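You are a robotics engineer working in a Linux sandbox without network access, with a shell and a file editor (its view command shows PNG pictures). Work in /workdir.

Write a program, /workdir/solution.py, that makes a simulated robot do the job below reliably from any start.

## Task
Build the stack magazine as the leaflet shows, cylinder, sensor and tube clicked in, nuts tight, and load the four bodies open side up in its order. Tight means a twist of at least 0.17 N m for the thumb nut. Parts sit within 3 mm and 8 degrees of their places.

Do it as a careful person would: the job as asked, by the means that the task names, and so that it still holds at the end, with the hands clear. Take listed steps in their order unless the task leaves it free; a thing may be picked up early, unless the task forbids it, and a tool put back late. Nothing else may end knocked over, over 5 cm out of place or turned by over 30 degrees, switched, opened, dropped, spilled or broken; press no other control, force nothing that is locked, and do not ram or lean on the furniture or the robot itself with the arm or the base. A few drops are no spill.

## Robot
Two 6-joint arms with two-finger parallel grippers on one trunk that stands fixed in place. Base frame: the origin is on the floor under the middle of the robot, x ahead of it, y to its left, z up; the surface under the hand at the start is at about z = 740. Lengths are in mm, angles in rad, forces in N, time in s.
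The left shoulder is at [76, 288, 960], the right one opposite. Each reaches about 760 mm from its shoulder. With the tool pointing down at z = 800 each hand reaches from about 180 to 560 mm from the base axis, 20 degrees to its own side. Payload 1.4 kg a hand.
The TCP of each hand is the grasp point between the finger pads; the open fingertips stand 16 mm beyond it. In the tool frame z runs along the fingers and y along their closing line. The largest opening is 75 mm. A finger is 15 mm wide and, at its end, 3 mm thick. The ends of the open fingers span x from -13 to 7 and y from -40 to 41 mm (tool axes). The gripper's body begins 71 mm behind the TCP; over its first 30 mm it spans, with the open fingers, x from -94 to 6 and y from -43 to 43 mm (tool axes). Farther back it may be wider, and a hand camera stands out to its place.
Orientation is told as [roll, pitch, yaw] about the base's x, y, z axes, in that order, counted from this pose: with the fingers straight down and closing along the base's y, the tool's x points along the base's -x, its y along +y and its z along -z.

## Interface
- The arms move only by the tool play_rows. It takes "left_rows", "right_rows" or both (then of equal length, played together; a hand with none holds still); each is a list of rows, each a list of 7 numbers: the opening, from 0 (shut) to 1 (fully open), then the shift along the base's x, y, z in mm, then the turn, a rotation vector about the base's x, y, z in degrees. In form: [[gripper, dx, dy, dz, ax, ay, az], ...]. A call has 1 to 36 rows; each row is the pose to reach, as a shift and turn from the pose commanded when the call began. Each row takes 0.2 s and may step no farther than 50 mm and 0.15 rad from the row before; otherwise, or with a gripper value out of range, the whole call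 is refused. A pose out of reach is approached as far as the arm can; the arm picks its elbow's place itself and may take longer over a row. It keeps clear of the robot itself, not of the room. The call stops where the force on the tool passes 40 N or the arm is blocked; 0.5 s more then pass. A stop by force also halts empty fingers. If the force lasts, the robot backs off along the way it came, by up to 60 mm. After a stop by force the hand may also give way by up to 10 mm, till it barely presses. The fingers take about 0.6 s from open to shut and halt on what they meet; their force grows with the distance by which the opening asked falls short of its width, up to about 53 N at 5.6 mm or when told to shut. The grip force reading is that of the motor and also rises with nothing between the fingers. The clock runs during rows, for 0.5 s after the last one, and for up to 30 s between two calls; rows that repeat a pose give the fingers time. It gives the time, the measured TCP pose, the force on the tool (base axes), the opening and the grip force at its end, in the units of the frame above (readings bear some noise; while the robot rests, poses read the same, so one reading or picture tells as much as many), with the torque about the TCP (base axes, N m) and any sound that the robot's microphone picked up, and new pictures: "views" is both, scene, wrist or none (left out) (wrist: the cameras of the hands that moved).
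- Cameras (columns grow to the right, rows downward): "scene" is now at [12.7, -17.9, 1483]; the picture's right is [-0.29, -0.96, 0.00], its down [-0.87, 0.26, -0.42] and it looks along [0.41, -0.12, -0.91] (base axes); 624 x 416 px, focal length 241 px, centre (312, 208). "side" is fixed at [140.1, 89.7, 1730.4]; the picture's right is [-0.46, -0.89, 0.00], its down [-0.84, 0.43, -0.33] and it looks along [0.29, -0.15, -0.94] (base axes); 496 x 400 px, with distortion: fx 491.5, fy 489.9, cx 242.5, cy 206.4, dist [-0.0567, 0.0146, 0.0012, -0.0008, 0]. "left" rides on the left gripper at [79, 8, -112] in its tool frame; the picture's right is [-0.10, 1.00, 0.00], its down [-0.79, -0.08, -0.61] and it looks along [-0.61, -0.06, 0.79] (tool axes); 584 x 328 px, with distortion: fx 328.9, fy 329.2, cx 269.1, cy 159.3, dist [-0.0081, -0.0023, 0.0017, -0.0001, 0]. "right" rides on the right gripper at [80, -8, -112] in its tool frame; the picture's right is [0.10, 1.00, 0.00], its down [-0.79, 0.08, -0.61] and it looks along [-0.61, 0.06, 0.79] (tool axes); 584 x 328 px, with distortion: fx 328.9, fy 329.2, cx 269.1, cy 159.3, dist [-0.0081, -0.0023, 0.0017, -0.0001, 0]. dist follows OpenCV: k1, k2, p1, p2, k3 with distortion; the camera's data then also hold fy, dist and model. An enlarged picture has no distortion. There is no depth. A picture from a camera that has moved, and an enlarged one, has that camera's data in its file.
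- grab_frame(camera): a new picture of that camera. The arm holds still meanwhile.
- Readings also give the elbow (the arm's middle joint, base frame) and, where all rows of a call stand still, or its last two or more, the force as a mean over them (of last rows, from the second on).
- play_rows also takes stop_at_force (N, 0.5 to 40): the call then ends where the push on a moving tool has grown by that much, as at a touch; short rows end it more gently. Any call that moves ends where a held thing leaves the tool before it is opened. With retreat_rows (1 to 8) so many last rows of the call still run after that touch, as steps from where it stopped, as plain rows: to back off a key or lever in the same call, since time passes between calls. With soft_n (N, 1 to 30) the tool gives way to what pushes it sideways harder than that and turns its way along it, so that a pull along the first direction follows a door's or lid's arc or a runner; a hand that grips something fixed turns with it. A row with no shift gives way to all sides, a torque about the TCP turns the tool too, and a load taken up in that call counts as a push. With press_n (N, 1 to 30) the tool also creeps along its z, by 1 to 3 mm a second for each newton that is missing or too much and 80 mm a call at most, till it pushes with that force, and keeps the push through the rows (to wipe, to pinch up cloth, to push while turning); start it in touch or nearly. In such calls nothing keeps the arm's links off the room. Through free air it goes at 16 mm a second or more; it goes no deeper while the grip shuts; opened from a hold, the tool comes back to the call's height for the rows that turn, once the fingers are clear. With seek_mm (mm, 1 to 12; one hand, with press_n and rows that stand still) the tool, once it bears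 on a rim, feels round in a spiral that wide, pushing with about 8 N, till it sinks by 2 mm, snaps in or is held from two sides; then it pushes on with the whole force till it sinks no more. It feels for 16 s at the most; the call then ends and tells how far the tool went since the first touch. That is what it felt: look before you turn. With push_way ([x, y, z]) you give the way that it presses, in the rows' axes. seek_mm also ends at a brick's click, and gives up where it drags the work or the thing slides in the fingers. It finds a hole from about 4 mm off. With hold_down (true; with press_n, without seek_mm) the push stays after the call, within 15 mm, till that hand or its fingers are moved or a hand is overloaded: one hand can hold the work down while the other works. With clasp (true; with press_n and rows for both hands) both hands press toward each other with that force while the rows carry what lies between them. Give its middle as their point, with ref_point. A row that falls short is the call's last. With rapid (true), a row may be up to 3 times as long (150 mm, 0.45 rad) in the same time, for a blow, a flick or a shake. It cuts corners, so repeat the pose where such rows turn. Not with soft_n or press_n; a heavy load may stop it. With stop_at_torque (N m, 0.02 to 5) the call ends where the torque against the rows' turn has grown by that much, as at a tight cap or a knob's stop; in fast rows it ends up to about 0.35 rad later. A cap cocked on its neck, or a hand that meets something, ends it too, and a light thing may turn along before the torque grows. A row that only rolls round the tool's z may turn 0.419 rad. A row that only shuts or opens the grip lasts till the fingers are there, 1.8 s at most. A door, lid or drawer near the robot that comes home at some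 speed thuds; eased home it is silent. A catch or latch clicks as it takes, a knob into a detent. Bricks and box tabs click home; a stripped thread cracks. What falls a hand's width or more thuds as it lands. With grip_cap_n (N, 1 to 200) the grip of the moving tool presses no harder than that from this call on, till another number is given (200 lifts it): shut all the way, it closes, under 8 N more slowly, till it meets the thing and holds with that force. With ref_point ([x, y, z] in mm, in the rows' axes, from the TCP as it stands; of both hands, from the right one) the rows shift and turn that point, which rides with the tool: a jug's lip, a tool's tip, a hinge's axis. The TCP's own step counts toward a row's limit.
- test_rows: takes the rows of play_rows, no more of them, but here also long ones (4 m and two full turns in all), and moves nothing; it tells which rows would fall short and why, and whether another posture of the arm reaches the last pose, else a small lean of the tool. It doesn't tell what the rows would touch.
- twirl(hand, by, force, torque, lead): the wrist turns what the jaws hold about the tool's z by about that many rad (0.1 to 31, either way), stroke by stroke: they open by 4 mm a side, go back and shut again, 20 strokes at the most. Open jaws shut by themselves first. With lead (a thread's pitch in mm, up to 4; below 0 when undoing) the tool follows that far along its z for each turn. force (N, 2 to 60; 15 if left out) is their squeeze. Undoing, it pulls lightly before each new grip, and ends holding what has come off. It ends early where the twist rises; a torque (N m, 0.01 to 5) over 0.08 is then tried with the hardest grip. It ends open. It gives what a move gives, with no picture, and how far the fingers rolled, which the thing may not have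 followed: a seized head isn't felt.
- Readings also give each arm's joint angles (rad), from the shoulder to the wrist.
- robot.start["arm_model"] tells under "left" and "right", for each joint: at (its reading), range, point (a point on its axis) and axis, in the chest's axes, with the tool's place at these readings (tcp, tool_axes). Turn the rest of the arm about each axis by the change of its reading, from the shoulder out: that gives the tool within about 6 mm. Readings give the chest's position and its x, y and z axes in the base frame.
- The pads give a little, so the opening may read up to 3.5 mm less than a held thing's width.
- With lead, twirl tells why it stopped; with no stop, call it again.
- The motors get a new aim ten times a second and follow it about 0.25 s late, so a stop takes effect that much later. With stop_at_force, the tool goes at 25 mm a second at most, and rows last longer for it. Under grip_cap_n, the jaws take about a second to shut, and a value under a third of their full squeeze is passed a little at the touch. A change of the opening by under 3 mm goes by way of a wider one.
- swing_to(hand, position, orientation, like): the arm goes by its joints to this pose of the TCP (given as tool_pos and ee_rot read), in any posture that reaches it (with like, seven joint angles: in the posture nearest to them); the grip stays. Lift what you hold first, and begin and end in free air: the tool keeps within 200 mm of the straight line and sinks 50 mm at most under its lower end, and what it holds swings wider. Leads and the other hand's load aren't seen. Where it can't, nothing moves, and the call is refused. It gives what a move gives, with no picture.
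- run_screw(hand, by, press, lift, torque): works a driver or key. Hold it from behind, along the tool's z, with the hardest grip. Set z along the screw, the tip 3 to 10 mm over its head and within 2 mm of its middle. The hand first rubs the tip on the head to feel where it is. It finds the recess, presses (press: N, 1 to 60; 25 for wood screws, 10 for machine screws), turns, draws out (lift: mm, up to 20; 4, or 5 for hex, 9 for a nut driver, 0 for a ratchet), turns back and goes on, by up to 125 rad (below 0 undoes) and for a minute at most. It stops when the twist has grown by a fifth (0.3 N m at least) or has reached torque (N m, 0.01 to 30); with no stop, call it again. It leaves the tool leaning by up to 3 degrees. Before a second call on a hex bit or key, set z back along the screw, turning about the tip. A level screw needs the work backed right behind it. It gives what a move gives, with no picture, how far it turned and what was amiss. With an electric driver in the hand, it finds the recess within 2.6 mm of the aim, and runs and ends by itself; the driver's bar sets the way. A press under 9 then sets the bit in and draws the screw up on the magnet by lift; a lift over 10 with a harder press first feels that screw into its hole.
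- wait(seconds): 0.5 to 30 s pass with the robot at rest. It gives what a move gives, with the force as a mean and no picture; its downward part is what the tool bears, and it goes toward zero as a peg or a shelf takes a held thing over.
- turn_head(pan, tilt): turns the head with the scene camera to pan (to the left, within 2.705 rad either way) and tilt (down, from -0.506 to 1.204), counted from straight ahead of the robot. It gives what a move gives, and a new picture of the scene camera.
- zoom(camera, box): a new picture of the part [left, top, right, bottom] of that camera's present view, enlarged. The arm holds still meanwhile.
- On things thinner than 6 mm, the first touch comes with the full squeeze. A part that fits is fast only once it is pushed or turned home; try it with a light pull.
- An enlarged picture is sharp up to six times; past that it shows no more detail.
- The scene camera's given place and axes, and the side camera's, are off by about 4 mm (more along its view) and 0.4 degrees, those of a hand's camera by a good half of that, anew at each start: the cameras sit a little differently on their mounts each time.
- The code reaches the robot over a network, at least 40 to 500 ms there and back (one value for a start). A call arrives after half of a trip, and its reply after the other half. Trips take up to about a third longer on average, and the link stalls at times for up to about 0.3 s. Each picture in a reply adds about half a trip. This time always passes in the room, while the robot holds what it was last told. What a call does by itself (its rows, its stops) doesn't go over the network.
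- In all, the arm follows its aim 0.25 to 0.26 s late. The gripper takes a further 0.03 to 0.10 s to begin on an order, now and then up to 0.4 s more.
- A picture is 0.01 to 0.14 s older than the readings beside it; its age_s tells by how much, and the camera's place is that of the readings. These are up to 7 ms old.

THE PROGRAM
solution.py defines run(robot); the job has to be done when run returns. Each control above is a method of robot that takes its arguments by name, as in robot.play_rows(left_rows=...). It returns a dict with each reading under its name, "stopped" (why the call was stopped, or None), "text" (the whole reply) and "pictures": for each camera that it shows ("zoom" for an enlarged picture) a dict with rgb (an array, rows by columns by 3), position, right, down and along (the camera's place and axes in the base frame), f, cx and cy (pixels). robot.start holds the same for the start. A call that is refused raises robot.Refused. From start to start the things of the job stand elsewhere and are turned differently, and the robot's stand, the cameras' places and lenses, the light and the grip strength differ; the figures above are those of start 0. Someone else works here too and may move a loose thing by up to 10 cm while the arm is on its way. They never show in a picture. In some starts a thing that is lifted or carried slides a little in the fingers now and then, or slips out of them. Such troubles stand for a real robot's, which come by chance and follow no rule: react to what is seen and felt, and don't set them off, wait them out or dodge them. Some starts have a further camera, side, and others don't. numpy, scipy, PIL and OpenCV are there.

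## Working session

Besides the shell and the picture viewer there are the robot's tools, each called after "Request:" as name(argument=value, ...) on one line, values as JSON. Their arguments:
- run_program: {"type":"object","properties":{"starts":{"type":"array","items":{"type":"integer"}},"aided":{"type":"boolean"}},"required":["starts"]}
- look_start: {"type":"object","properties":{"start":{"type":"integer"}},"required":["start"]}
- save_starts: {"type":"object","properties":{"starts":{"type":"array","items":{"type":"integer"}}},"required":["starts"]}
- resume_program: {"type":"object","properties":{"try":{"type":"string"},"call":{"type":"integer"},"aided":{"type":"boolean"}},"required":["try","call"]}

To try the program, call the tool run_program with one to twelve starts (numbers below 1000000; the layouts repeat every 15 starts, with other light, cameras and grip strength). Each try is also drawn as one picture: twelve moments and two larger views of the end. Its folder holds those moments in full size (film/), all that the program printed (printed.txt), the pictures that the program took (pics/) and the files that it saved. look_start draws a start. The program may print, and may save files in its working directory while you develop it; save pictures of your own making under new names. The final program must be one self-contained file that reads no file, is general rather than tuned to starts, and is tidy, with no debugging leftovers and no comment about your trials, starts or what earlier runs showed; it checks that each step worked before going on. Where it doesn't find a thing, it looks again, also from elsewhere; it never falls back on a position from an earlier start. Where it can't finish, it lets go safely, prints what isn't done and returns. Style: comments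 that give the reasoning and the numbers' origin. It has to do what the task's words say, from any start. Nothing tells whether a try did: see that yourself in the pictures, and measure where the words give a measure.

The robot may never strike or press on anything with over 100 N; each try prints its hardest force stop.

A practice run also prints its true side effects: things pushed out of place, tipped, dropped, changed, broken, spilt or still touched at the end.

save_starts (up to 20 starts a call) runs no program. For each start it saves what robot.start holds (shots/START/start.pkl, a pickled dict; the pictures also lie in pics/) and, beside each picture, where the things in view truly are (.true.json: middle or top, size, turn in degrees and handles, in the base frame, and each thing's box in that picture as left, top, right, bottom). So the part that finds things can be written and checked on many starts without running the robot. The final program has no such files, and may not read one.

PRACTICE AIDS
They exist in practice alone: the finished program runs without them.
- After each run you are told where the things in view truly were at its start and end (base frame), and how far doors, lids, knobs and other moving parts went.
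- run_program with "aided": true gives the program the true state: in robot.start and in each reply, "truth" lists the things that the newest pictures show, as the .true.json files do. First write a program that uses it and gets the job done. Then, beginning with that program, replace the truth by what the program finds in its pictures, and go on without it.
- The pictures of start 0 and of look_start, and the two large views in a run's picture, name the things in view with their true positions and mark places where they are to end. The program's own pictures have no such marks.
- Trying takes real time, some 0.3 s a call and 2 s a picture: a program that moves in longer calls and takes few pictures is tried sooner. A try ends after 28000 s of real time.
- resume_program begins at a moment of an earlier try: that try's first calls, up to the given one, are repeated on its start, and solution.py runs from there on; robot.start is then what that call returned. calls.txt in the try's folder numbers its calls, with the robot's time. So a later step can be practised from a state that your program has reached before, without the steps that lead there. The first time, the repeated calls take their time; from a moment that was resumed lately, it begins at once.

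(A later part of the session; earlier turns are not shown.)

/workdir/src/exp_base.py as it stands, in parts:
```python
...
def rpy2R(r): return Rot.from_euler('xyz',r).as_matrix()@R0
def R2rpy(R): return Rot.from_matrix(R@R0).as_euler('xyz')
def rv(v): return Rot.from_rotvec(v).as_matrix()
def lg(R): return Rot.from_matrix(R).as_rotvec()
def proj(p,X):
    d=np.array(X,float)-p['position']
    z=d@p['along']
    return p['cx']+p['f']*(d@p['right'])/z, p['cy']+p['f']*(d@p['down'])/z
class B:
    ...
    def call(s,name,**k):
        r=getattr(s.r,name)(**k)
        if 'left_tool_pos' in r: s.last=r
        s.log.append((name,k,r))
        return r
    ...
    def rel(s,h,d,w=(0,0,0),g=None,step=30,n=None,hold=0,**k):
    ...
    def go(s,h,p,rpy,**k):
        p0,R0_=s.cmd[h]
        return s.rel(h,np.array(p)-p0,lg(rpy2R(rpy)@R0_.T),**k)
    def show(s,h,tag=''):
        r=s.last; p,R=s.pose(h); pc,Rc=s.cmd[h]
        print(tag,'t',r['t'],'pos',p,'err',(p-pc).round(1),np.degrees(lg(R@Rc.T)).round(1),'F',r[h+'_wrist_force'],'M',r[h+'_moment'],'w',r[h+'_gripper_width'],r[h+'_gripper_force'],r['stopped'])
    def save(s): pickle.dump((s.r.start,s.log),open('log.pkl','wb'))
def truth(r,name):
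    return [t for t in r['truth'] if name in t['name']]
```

View /tmp/a.png

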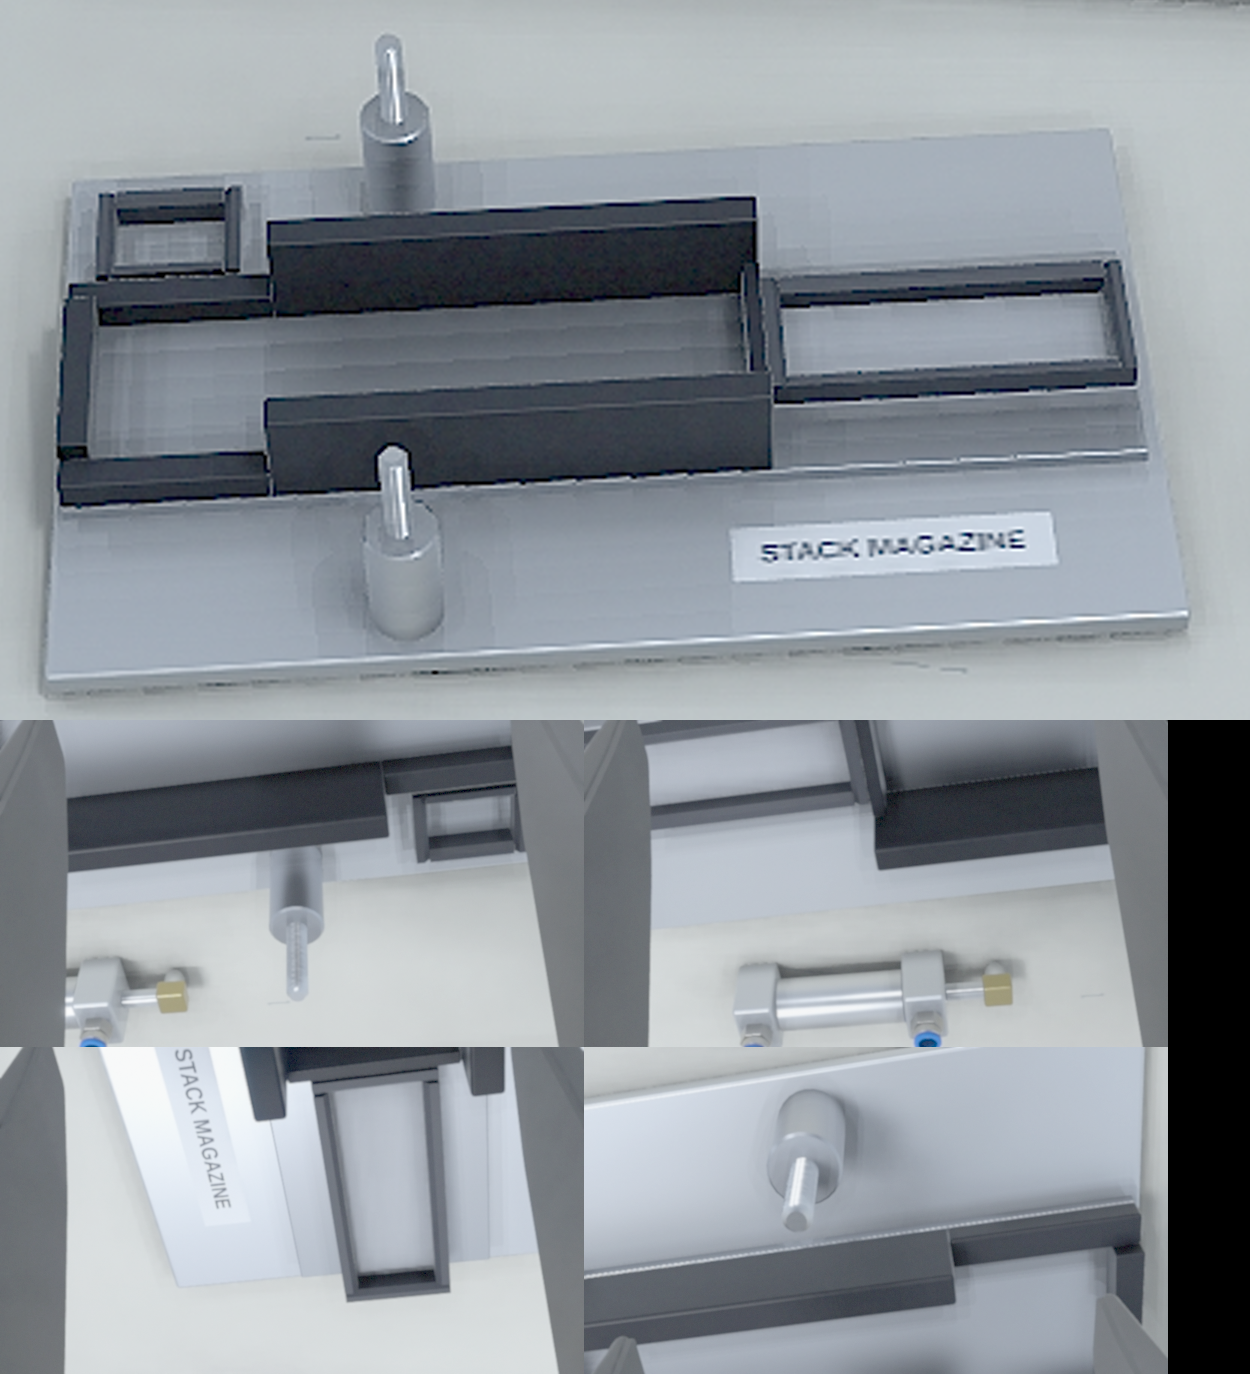

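```bash
cd /workdir
python3 - <<'EOF'
import pickle,numpy as np
for i in (0,4,9):
  s=pickle.load(open(f'/workdir/shots/{i}/start.pkl','rb'))
  for h in ('left','right'):
    m=s['arm_model'][h]; P=np.array(m['point']); A=np.array(m['axis']); t=np.array(m['tcp']); T=np.array(m['tool_axes']).T
    # wrist centre
    a,b=A[5],A[6]; k=np.linalg.lstsq(np.c_[a,-b],P[6]-P[5],rcond=None)[0]; W=P[5]+k[0]*a
    print(h,P[0],np.linalg.norm((P[1]-P[0])[:2]).round(2),np.linalg.norm(P[3]-P[1]).round(2),np.linalg.norm(P[4]-P[3]).round(2),np.linalg.norm(W-P[4]).round(2),(T.T@(W-t)).round(2),((W-P[4])@A[4]).round(2),m['at'], A[0])
EOF
cat src/exp_base.py - > solution.py <<'EOF'
def run(robot):
    b=B(robot); t0=time.time()
    t=truth(robot.start,'base')[0]; c=np.array(t['centre']); a=np.radians(t['yaw']); Rb=rv([0,0,a])
    post=c+Rb@[-45,-55,0]; post[2]=772
    h='left'
    b.go(h,[post[0]-20,post[1],880],[0,-0.25,-0.1],hold=2); b.show(h)
    b.call('grab_frame',camera=h)
    b.go(h,post,[0,-0.25,-0.1],hold=2,step=15); b.show(h)
    b.call('grab_frame',camera=h)
    b.rel(h,[0,0,0],g=0); b.show(h,'shut')
    b.call('grab_frame',camera=h)
    for i in range(4):
        r=b.rel(h,[-5,30,0],step=8,views='wrist'); b.show(h,'drag'); print(truth(r,'base'))
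    for i in range(2):
        r=b.rel(h,[0,0,0],[0,0,-0.3],views='wrist'); b.show(h,'turn'); print(truth(r,'base'))
    b.rel(h,[0,0,0],g=1); b.show(h,'open')
    b.rel(h,[-20,0,150],views='both'); b.show(h,'up')
    b.save()
EOF
```

```text
left [ 60.  300.  -40.9] 19.98 264.04 252.21 73.94 [-4.3990e+01  5.0000e-02 -1.6635e+02] 0.08 [0.62273, 0.41888, 0.0, 1.3933, 1.32575, 1.57446, 0.62064] [ 0.  0. -1.]
right [  60.  -300.   -40.9] 20.0 264.01 252.24 74.03 [-4.3990e+01 -2.0000e-02 -1.6631e+02] -0.07 [-0.02094, 0.26477, 0.0, 1.60134, 1.26955, 1.56643, -0.02426] [0. 0. 1.]
left [ 60.  300.  -40.9] 20.02 263.99 252.29 74.0 [-4.4010e+01  2.0000e-02 -1.6625e+02] 0.03 [-0.40509, 0.09495, 0.0, 1.80746, 1.23918, 1.5783, -0.40212] [ 0.  0. -1.]
right [  60.  -300.   -40.9] 20.01 264.0 252.31 73.98 [-4.4100e+01  2.0000e-02 -1.6636e+02] -0.05 [0.41574, 0.06144, 0.0, 1.65632, 1.42698, 1.56957, 0.41277] [0. 0. 1.]
left [ 60.  300.  -40.9] 20.06 264.01 252.31 73.97 [ -43.97    0.   -166.29] 0.02 [-0.35622, 0.09983, 0.0, 1.80188, 1.23552, 1.57882, -0.35308] [ 0.  0. -1.]
right [  60.  -300.   -40.9] 19.99 264.0 252.21 73.98 [-4.3920e+01 -7.0000e-02 -1.6634e+02] 0.0 [0.1672, 0.07802, 0.0, 1.73416, 1.32732, 1.5687, 0.16493] [0. 0. 1.]
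```

Request:
run_program(starts=[8], aided=true)

```text
start 8: the program ran to its end; ended at 18 s after 14 calls; force stops 0; side effects: none; picture: runs/005_start8/film.png
truly, at the start (base frame, mm): magazine base middle [531.0, -1.0, 771.0], turned -96.0 degrees; pusher block middle [555.0, 301.0, 751.0], turned 76.0 degrees; tube bridge middle [378.0, 60.0, 747.0], turned -6.0 degrees; wide-bore cylinder body middle [546.0, -245.0, 752.0], turned -42.0 degrees; wide-bore cylinder body middle [353.0, -229.0, 752.0], turned -151.0 degrees; wide-bore cylinder body middle [587.0, -354.0, 752.0], turned 146.0 degrees; wide-bore cylinder body middle [440.0, -381.0, 752.0], turned -162.0 degrees; feed cylinder middle [407.0, 188.0, 756.0], turned 19.0 degrees; light sensor middle [296.0, 232.0, 761.0], turned -31.0 degrees; thumb nut middle [275.0, 9.0, 746.0], turned -63.0 degrees; thumb nut middle [360.0, -409.0, 746.0], turned 133.0 degrees; stack tube middle [455.0, -224.0, 782.0], turned 7.0 degrees
truly, at the end (base frame, mm): magazine base middle [480.0, 94.0, 771.0], turned -129.0 degrees; pusher block middle [555.0, 301.0, 751.0], turned 76.0 degrees; tube bridge middle [349.0, 87.0, 747.0], turned -39.0 degrees; wide-bore cylinder body middle [546.0, -245.0, 752.0], turned -42.0 degrees; wide-bore cylinder body middle [353.0, -229.0, 752.0], turned -151.0 degrees; wide-bore cylinder body middle [587.0, -354.0, 752.0], turned 146.0 degrees; wide-bore cylinder body middle [440.0, -381.0, 752.0], turned -162.0 degrees; feed cylinder middle [407.0, 188.0, 756.0], turned 19.0 degrees; light sensor middle [296.0, 232.0, 761.0], turned -31.0 degrees; thumb nut middle [275.0, 9.0, 746.0], turned -63.0 degrees; thumb nut middle [360.0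, -409.0, 746.0], turned 133.0 degrees; stack tube middle [455.0, -224.0, 782.0], turned 7.0 degrees; magazine leaflet middle [766.0, -82.0, 873.0], turned -100.0 degrees
 t 2.6 pos [459.5  48.4 880.2] err [-1.5 -1.1  0.2] [-0.4  0.   0.2] F [-2.6, 1.5, 0.3] M [-0.04, -0.02, 0.02] w 74.9 0.1 None
 t 5.2 pos [480.2  48.7 773.4] err [-0.8 -0.8  1.4] [-0.2 -0.   0.2] F [-1.0, -0.3, 1.7] M [0.0, 0.01, 0.01] w 74.9 0.1 None
shut t 6.5 pos [479.7  48.8 773.5] err [-1.3 -0.7  1.5] [-0.1 -0.   0.3] F [2.1, -0.6, 2.4] M [-0.15, -0.07, 0.03] w 15.8 53.7 None
drag t 7.9 pos [476.6  70.4 773.2] err [ 0.6 -9.1  1.2] [-1.8 -0.5 -0.8] F [2.4, -8.6, 0.0] M [0.76, -0.17, -0.09] w 15.9 54.2 None
[{'name': 'magazine base', 'centre': [519.0, 11.0, 771.0], 'size': [244.0, 140.0, 63.0], 'yaw': -103.0, 'tilt': 0, 'foot_top_z': [740.0, 803.0]}]
drag t 9.3 pos [474.3 100.4 772.9] err [ 3.3 -9.1  0.9] [-1.7 -1.  -1.4] F [4.1, -8.8, 0.7] M [0.76, -0.07, -0.13] w 15.9 54.0 None
[{'name': 'magazine base', 'centre': [507.0, 34.0, 771.0], 'size': [244.0, 140.0, 63.0], 'yaw': -112.0, 'tilt': 0, 'foot_top_z': [740.0, 803.0]}]
drag t 10.7 pos [471.  132.1 772.9] err [ 5.  -7.4  0.9] [-1.4 -1.2 -0.6] F [5.2, -6.9, 0.0] M [0.67, -0.04, -0.02] w 15.9 54.1 None
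[{'name': 'magazine base', 'centre': [494.0, 62.0, 771.0], 'size': [244.0, 140.0, 63.0], 'yaw': -121.0, 'tilt': 0, 'foot_top_z': [740.0, 803.0]}]
drag t 12.1 pos [466.7 162.5 772.1] err [ 5.7 -7.   0.1] [-1.1 -1.6 -0.5] F [4.2, -7.1, -0.3] M [0.8, -0.19, -0.14] w 15.7 53.8 None
[{'name': 'magazine base', 'centre': [486.0, 90.0, 771.0], 'size': [244.0, 140.0, 63.0], 'yaw': -125.0, 'tilt': 0, 'foot_top_z': [740.0, 803.0]}]
turn t 13.3 pos [465.  164.8 772. ] err [ 4.  -4.7  0. ] [-1.1 -1.1  1.2] F [-0.6, -4.2, 0.3] M [0.37, -0.05, 0.23] w 15.9 54.0 None
[{'name': 'magazine base', 'centre': [481.0, 93.0, 771.0], 'size': [244.0, 140.0, 63.0], 'yaw': -128.0, 'tilt': 0, 'foot_top_z': [740.0, 803.0]}]
turn t 14.7 pos [464.5 165.3 772.4] err [ 3.5 -4.2  0.4] [-0.9 -0.8  1.4] F [6.1, -3.1, 0.0] M [0.04, 0.24, 0.13] w 15.8 54.6 None
[{'name': 'magazine base', 'centre': [480.0, 94.0, 771.0], 'size': [244.0, 140.0, 63.0], 'yaw': -129.0, 'tilt': 0, 'foot_top_z': [740.0, 803.0]}]
open t 15.8 pos [461.4 168.3 772.4] err [ 0.4 -1.2  0.4] [-0.3  0.   0.3] F [-1.5, -0.1, -0.1] M [-0.07, -0.03, 0.05] w 74.7 0.0 None
up t 17.6 pos [440.7 169.9 920.3] err [-0.3  0.4 -1.7] [-0.3  0.3 -0.1] F [-0.8, 0.3, -1.6] M [-0.06, -0.02, -0.05] w 74.7 0.0 None
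```

```bash
cd /workdir
cat src/exp_base.py - > solution.py <<'EOF'
def run(robot):
    b=B(robot)
    b.go('right',[250,-520,1000],[0,0,0])
    r=b.call('turn_head',pan=0.0,tilt=0.95)
    p=r['pictures']['scene']
    P=np.array([330,-20,1080.]); v=P+[0,80,0]-p['position']; v/=np.linalg.norm(v)
    z=np.array([0,-1.,0]); z-=v*(v@z); z/=np.linalg.norm(z)
    for x in (v,-v,np.cross(z,v),-np.cross(z,v)):
        R=np.c_[x,np.cross(z,x),z]
        try: r=b.call('swing_to',hand='left',position=list(P),orientation=list(R2rpy(R)))
        except robot.Refused as e: print(e); continue
        for g in (1,0):
            b.rel('left',[0,0,0],g=g); b.show('left')
            u,w=proj(p,P+[0,85,0])
            b.call('zoom',camera='scene',box=[u-120,w-80,u+120,w+80])
    b.save()
EOF
```

```text
(no output)
```

Request:
run_program(starts=[9])

```text
start 9: the program ran to its end; ended at 14 s after 14 calls; force stops 0; side effects: none; picture: runs/006_start9/film.png
truly, at the start (base frame, mm): magazine base middle [633.0, 49.0, 771.0], turned -85.0 degrees; pusher block middle [480.0, 141.0, 751.0], turned -119.0 degrees; tube bridge middle [432.0, 22.0, 747.0], turned -134.0 degrees; wide-bore cylinder body middle [514.0, -218.0, 752.0], turned -138.0 degrees; wide-bore cylinder body middle [677.0, -159.0, 752.0], turned 76.0 degrees; wide-bore cylinder body middle [417.0, -124.0, 752.0], turned -90.0 degrees; wide-bore cylinder body middle [443.0, -351.0, 752.0], turned 81.0 degrees; feed cylinder middle [626.0, 265.0, 756.0], turned -9.0 degrees; light sensor middle [541.0, 245.0, 761.0], turned 28.0 degrees; thumb nut middle [381.0, -219.0, 746.0], turned -29.0 degrees; thumb nut middle [472.0, -156.0, 746.0], turned -3.0 degrees; stack tube middle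 [592.0, -146.0, 782.0], turned 140.0 degrees
truly, at the end (base frame, mm): magazine base middle [633.0, 49.0, 771.0], turned -85.0 degrees; pusher block middle [480.0, 141.0, 751.0], turned -119.0 degrees; tube bridge middle [432.0, 22.0, 747.0], turned -134.0 degrees; wide-bore cylinder body middle [514.0, -218.0, 752.0], turned -138.0 degrees; wide-bore cylinder body middle [677.0, -159.0, 752.0], turned 76.0 degrees; wide-bore cylinder body middle [417.0, -124.0, 752.0], turned -90.0 degrees; wide-bore cylinder body middle [443.0, -351.0, 752.0], turned 81.0 degrees; feed cylinder middle [626.0, 265.0, 756.0], turned -9.0 degrees; light sensor middle [541.0, 245.0, 761.0], turned 28.0 degrees; thumb nut middle [381.0, -219.0, 746.0], turned -29.0 degrees; thumb nut middle [472.0, -156.0, 746.0], turned -3.0 degrees; stack tube middle [592.0, -146.0, 782.0], turned 140.0 degrees
 t 6.5 pos [ 329.6  -20.2 1080. ] err [  34.3 -425.5  120.4] [-42.  -89.7 -96.5] F [0.7, -1.2, 0.9] M [0.03, 0.03, 0.03] w 75.3 0.0 None
 t 8.2 pos [ 329.7  -20.4 1079.9] err [  34.4 -425.7  120.3] [-42.  -89.7 -96.5] F [0.9, -0.4, -0.1] M [-0.05, -0.02, -0.01] w 0.0 34.5 None
it found no way there; nothing moved
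it found no way there; nothing moved
 t 11.8 pos [ 329.9  -20.2 1079.7] err [  34.6 -425.5  120.1] [-80.8 -29.2 -26.4] F [-0.2, 0.8, -0.6] M [0.02, 0.01, 0.0] w 74.9 0.0 None
 t 13.4 pos [ 329.9  -20.1 1079.6] err [  34.6 -425.4  120. ] [-80.8 -29.1 -26.5] F [-0.2, -0.7, 0.6] M [0.01, -0.02, -0.02] w 0.1 38.3 None
```

```bash
cd /workdir; cat > /tmp/g.py <<'EOF'
import pickle,numpy as np,cv2,glob,sys
sys.path.insert(0,'src')
from exp_base import *
s,log=pickle.load(open(sorted(glob.glob('runs/*/log.pkl'))[-1],'rb'))
out=[]
for n,k,r in log:
    if 'left_tool_pos' in r: last=r
    if n=='zoom':
        p=r['pictures']['zoom']; P=np.array(last['left_tool_pos']); R=rpy2R(last['left_ee_rot'])
        v=P-p['position']; v/=np.linalg.norm(v)
        ax=1 if abs(R[:,0]@v)>0.7 else 0
        A,Z=np.meshgrid(np.arange(-140,140,.5),np.arange(-250,40,.5))
        L=np.zeros(A.shape+(3,)); L[...,ax]=A; L[...,2]=Z
        if ax==1: L[...,0]=np.clip(Z*0.5,-44,0)
        u,w=proj(p,(L.reshape(-1,3)@R.T+P))
        im=cv2.remap(p['rgb'],u.reshape(A.shape).astype('f4'),w.reshape(A.shape).astype('f4'),cv2.INTER_CUBIC)
        im=((im/255.)**0.55*255).astype('u1')[...,::-1].copy()
        for a in range(-120,140,20):
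            for z in range(-240,40,20): cv2.circle(im,(int((a+140)*2),int((z+250)*2)),2 if a and z else 3,(0,0,255) if a and z else (0,255,0),-1)
        cv2.putText(im,'xy'[ax]+' right, z down, 20mm grid',(5,20),0,0.6,(255,0,0),2)
        out.append(im)
while len(out)%3: out.append(out[0]*0)
cv2.imwrite('/tmp/a.png',np.vstack([np.hstack(out[i:i+3]) for i in range(0,len(out),3)][:2]))
EOF
python3 /tmp/g.py
```

```text
(no output)
```

View /tmp/a.png

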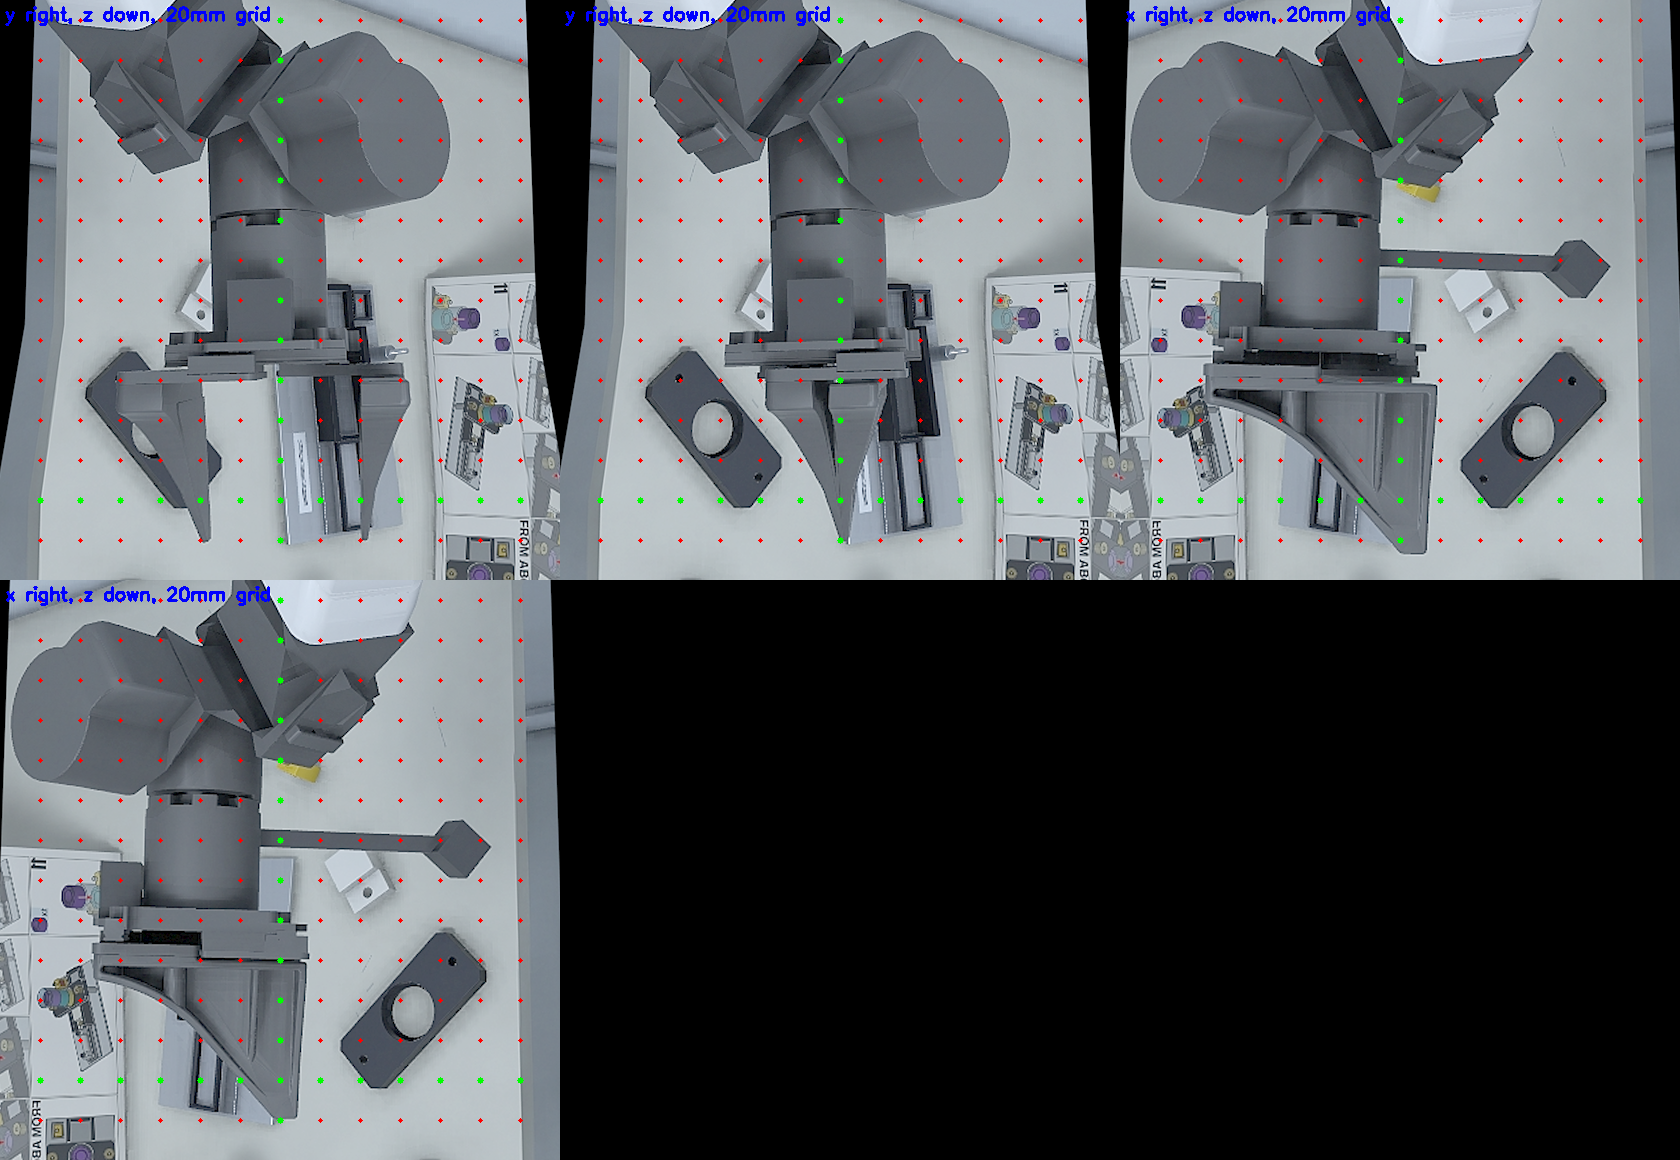

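```bash
cd /workdir
python3 - <<'EOF'
import pickle,numpy as np,sys
sys.path.insert(0,'/workdir/src')
from exp_base import *
np.set_printoptions(suppress=True,precision=4,linewidth=150)
s,log=pickle.load(open('/workdir/runs/004_start12/log.pkl','rb'))
for n,k,r in log:
    if 'left_tool_pos' in r: last=r
    if n=='grab_frame':
        p=r['pictures']['left']; R=rpy2R(last['left_ee_rot']); C=np.c_[p['right'],p['down'],p['along']]
        print(R.T@(p['position']-last['left_tool_pos']), np.degrees(lg(R.T@C)), r['taken'])
for i in range(6):
    s=pickle.load(open(f'/workdir/shots/{i}/start.pkl','rb'))
    for h in ('left','right'):
        p=s['pictures'][h]; C=np.c_[p['right'],p['down'],p['along']]
        R=rpy2R(s[h+'_ee_rot']); m=s['arm_model'][h]; R2=np.array(m['tool_axes']).T
        print(h,R.T@(p['position']-s[h+'_tool_pos']), np.degrees(lg(R.T@C)),np.degrees(lg(R2.T@C)),p['f'],p['cx'],p['cy'],p['dist'])
EOF
```

```text
[  79.3648    8.1237 -111.8226] [-28.3465 -31.3341  91.7076] 
[  79.4651    8.1235 -111.7229] [-28.3916 -31.312   91.7315] 
[  79.1739    8.0775 -111.6934] [-28.3919 -31.257   91.7695] 
[  79.0592    7.4774 -111.7713] [-28.3405 -31.2458  91.7078] 
[  79.4661    7.9564 -111.7997] [-28.3522 -31.4189  91.6125] 
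[  79.6723    8.3235 -111.7196] [-28.3668 -31.3919  91.5961] 
[  79.5641    7.8384 -111.797 ] [-28.558  -31.4444  91.709 ] 
[  79.4254    7.9652 -111.6146] [-28.3107 -31.3208  91.6982] 
[  79.5302    8.1556 -111.9077] [-28.3858 -31.1647  91.7176] 
[  80.0063    8.0159 -111.966 ] [-28.4372 -31.4259  91.6742] 
[  79.4626    7.9217 -111.3807] [-28.3242 -31.3393  91.7587] 
left [  79.7594    8.3626 -111.5837] [-28.4717 -31.4713  91.7209] [-28.5199 -31.4207  91.737 ] 328.9 269.1 159.3 [-0.0081 -0.0023  0.0017 -0.0001  0.    ]
right [  79.477    -8.2445 -111.824 ] [-30.7292 -27.7836  81.1166] [-30.6384 -27.7724  81.0744] 328.9 269.1 159.3 [-0.0081 -0.0023  0.0017 -0.0001  0.    ]
left [  79.2342    7.6017 -111.6559] [-28.5577 -31.358   91.7642] [-28.5105 -31.4145  91.827 ] 328.9 269.1 159.3 [-0.0081 -0.0023  0.0017 -0.0001  0.    ]
right [  79.4931   -7.7807 -111.9995] [-30.5756 -27.757   81.1544] [-30.6117 -27.7573  81.151 ] 328.9 269.1 159.3 [-0.0081 -0.0023  0.0017 -0.0001  0.    ]
left [  79.4373    8.0266 -111.8452] [-28.3419 -31.2922  91.8103] [-28.4292 -31.3135  91.8308] 328.9 269.1 159.3 [-0.0081 -0.0023  0.0017 -0.0001  0.    ]
right [  79.268    -7.7912 -112.35  ] [-30.4795 -27.6894  81.0906] [-30.5555 -27.6703  81.1346] 328.9 269.1 159.3 [-0.0081 -0.0023  0.0017 -0.0001  0.    ]
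left [  80.183    8.239 -111.341] [-28.599  -31.3208  91.8369] [-28.509  -31.303   91.8274] 328.9 269.1 159.3 [-0.0081 -0.0023  0.0017 -0.0001  0.    ]
right [  79.1578   -7.7805 -112.0375] [-30.6939 -27.662   81.1469] [-30.6469 -27.6995  81.1661] 328.9 269.1 159.3 [-0.0081 -0.0023  0.0017 -0.0001  0.    ]
left [  79.4137    8.018  -111.5089] [-28.5068 -31.3243  91.7108] [-28.5161 -31.3223  91.7069] 328.9 269.1 159.3 [-0.0081 -0.0023  0.0017 -0.0001  0.    ]
right [  79.4688   -7.6835 -112.3621] [-30.5986 -27.6922  81.0924] [-30.6213 -27.6791  81.0369] 328.9 269.1 159.3 [-0.0081 -0.0023  0.0017 -0.0001  0.    ]
left [  79.2443    8.0153 -111.5665] [-28.478  -31.3358  91.7595] [-28.4839 -31.3926  91.6887] 328.9 269.1 159.3 [-0.0081 -0.0023  0.0017 -0.0001  0.    ]
right [  79.8016   -8.0113 -112.1928] [-30.5695 -27.7239  81.0151] [-30.6003 -27.7574  81.0247] 328.9 269.1 159.3 [-0.0081 -0.0023  0.0017 -0.0001  0.    ]
```

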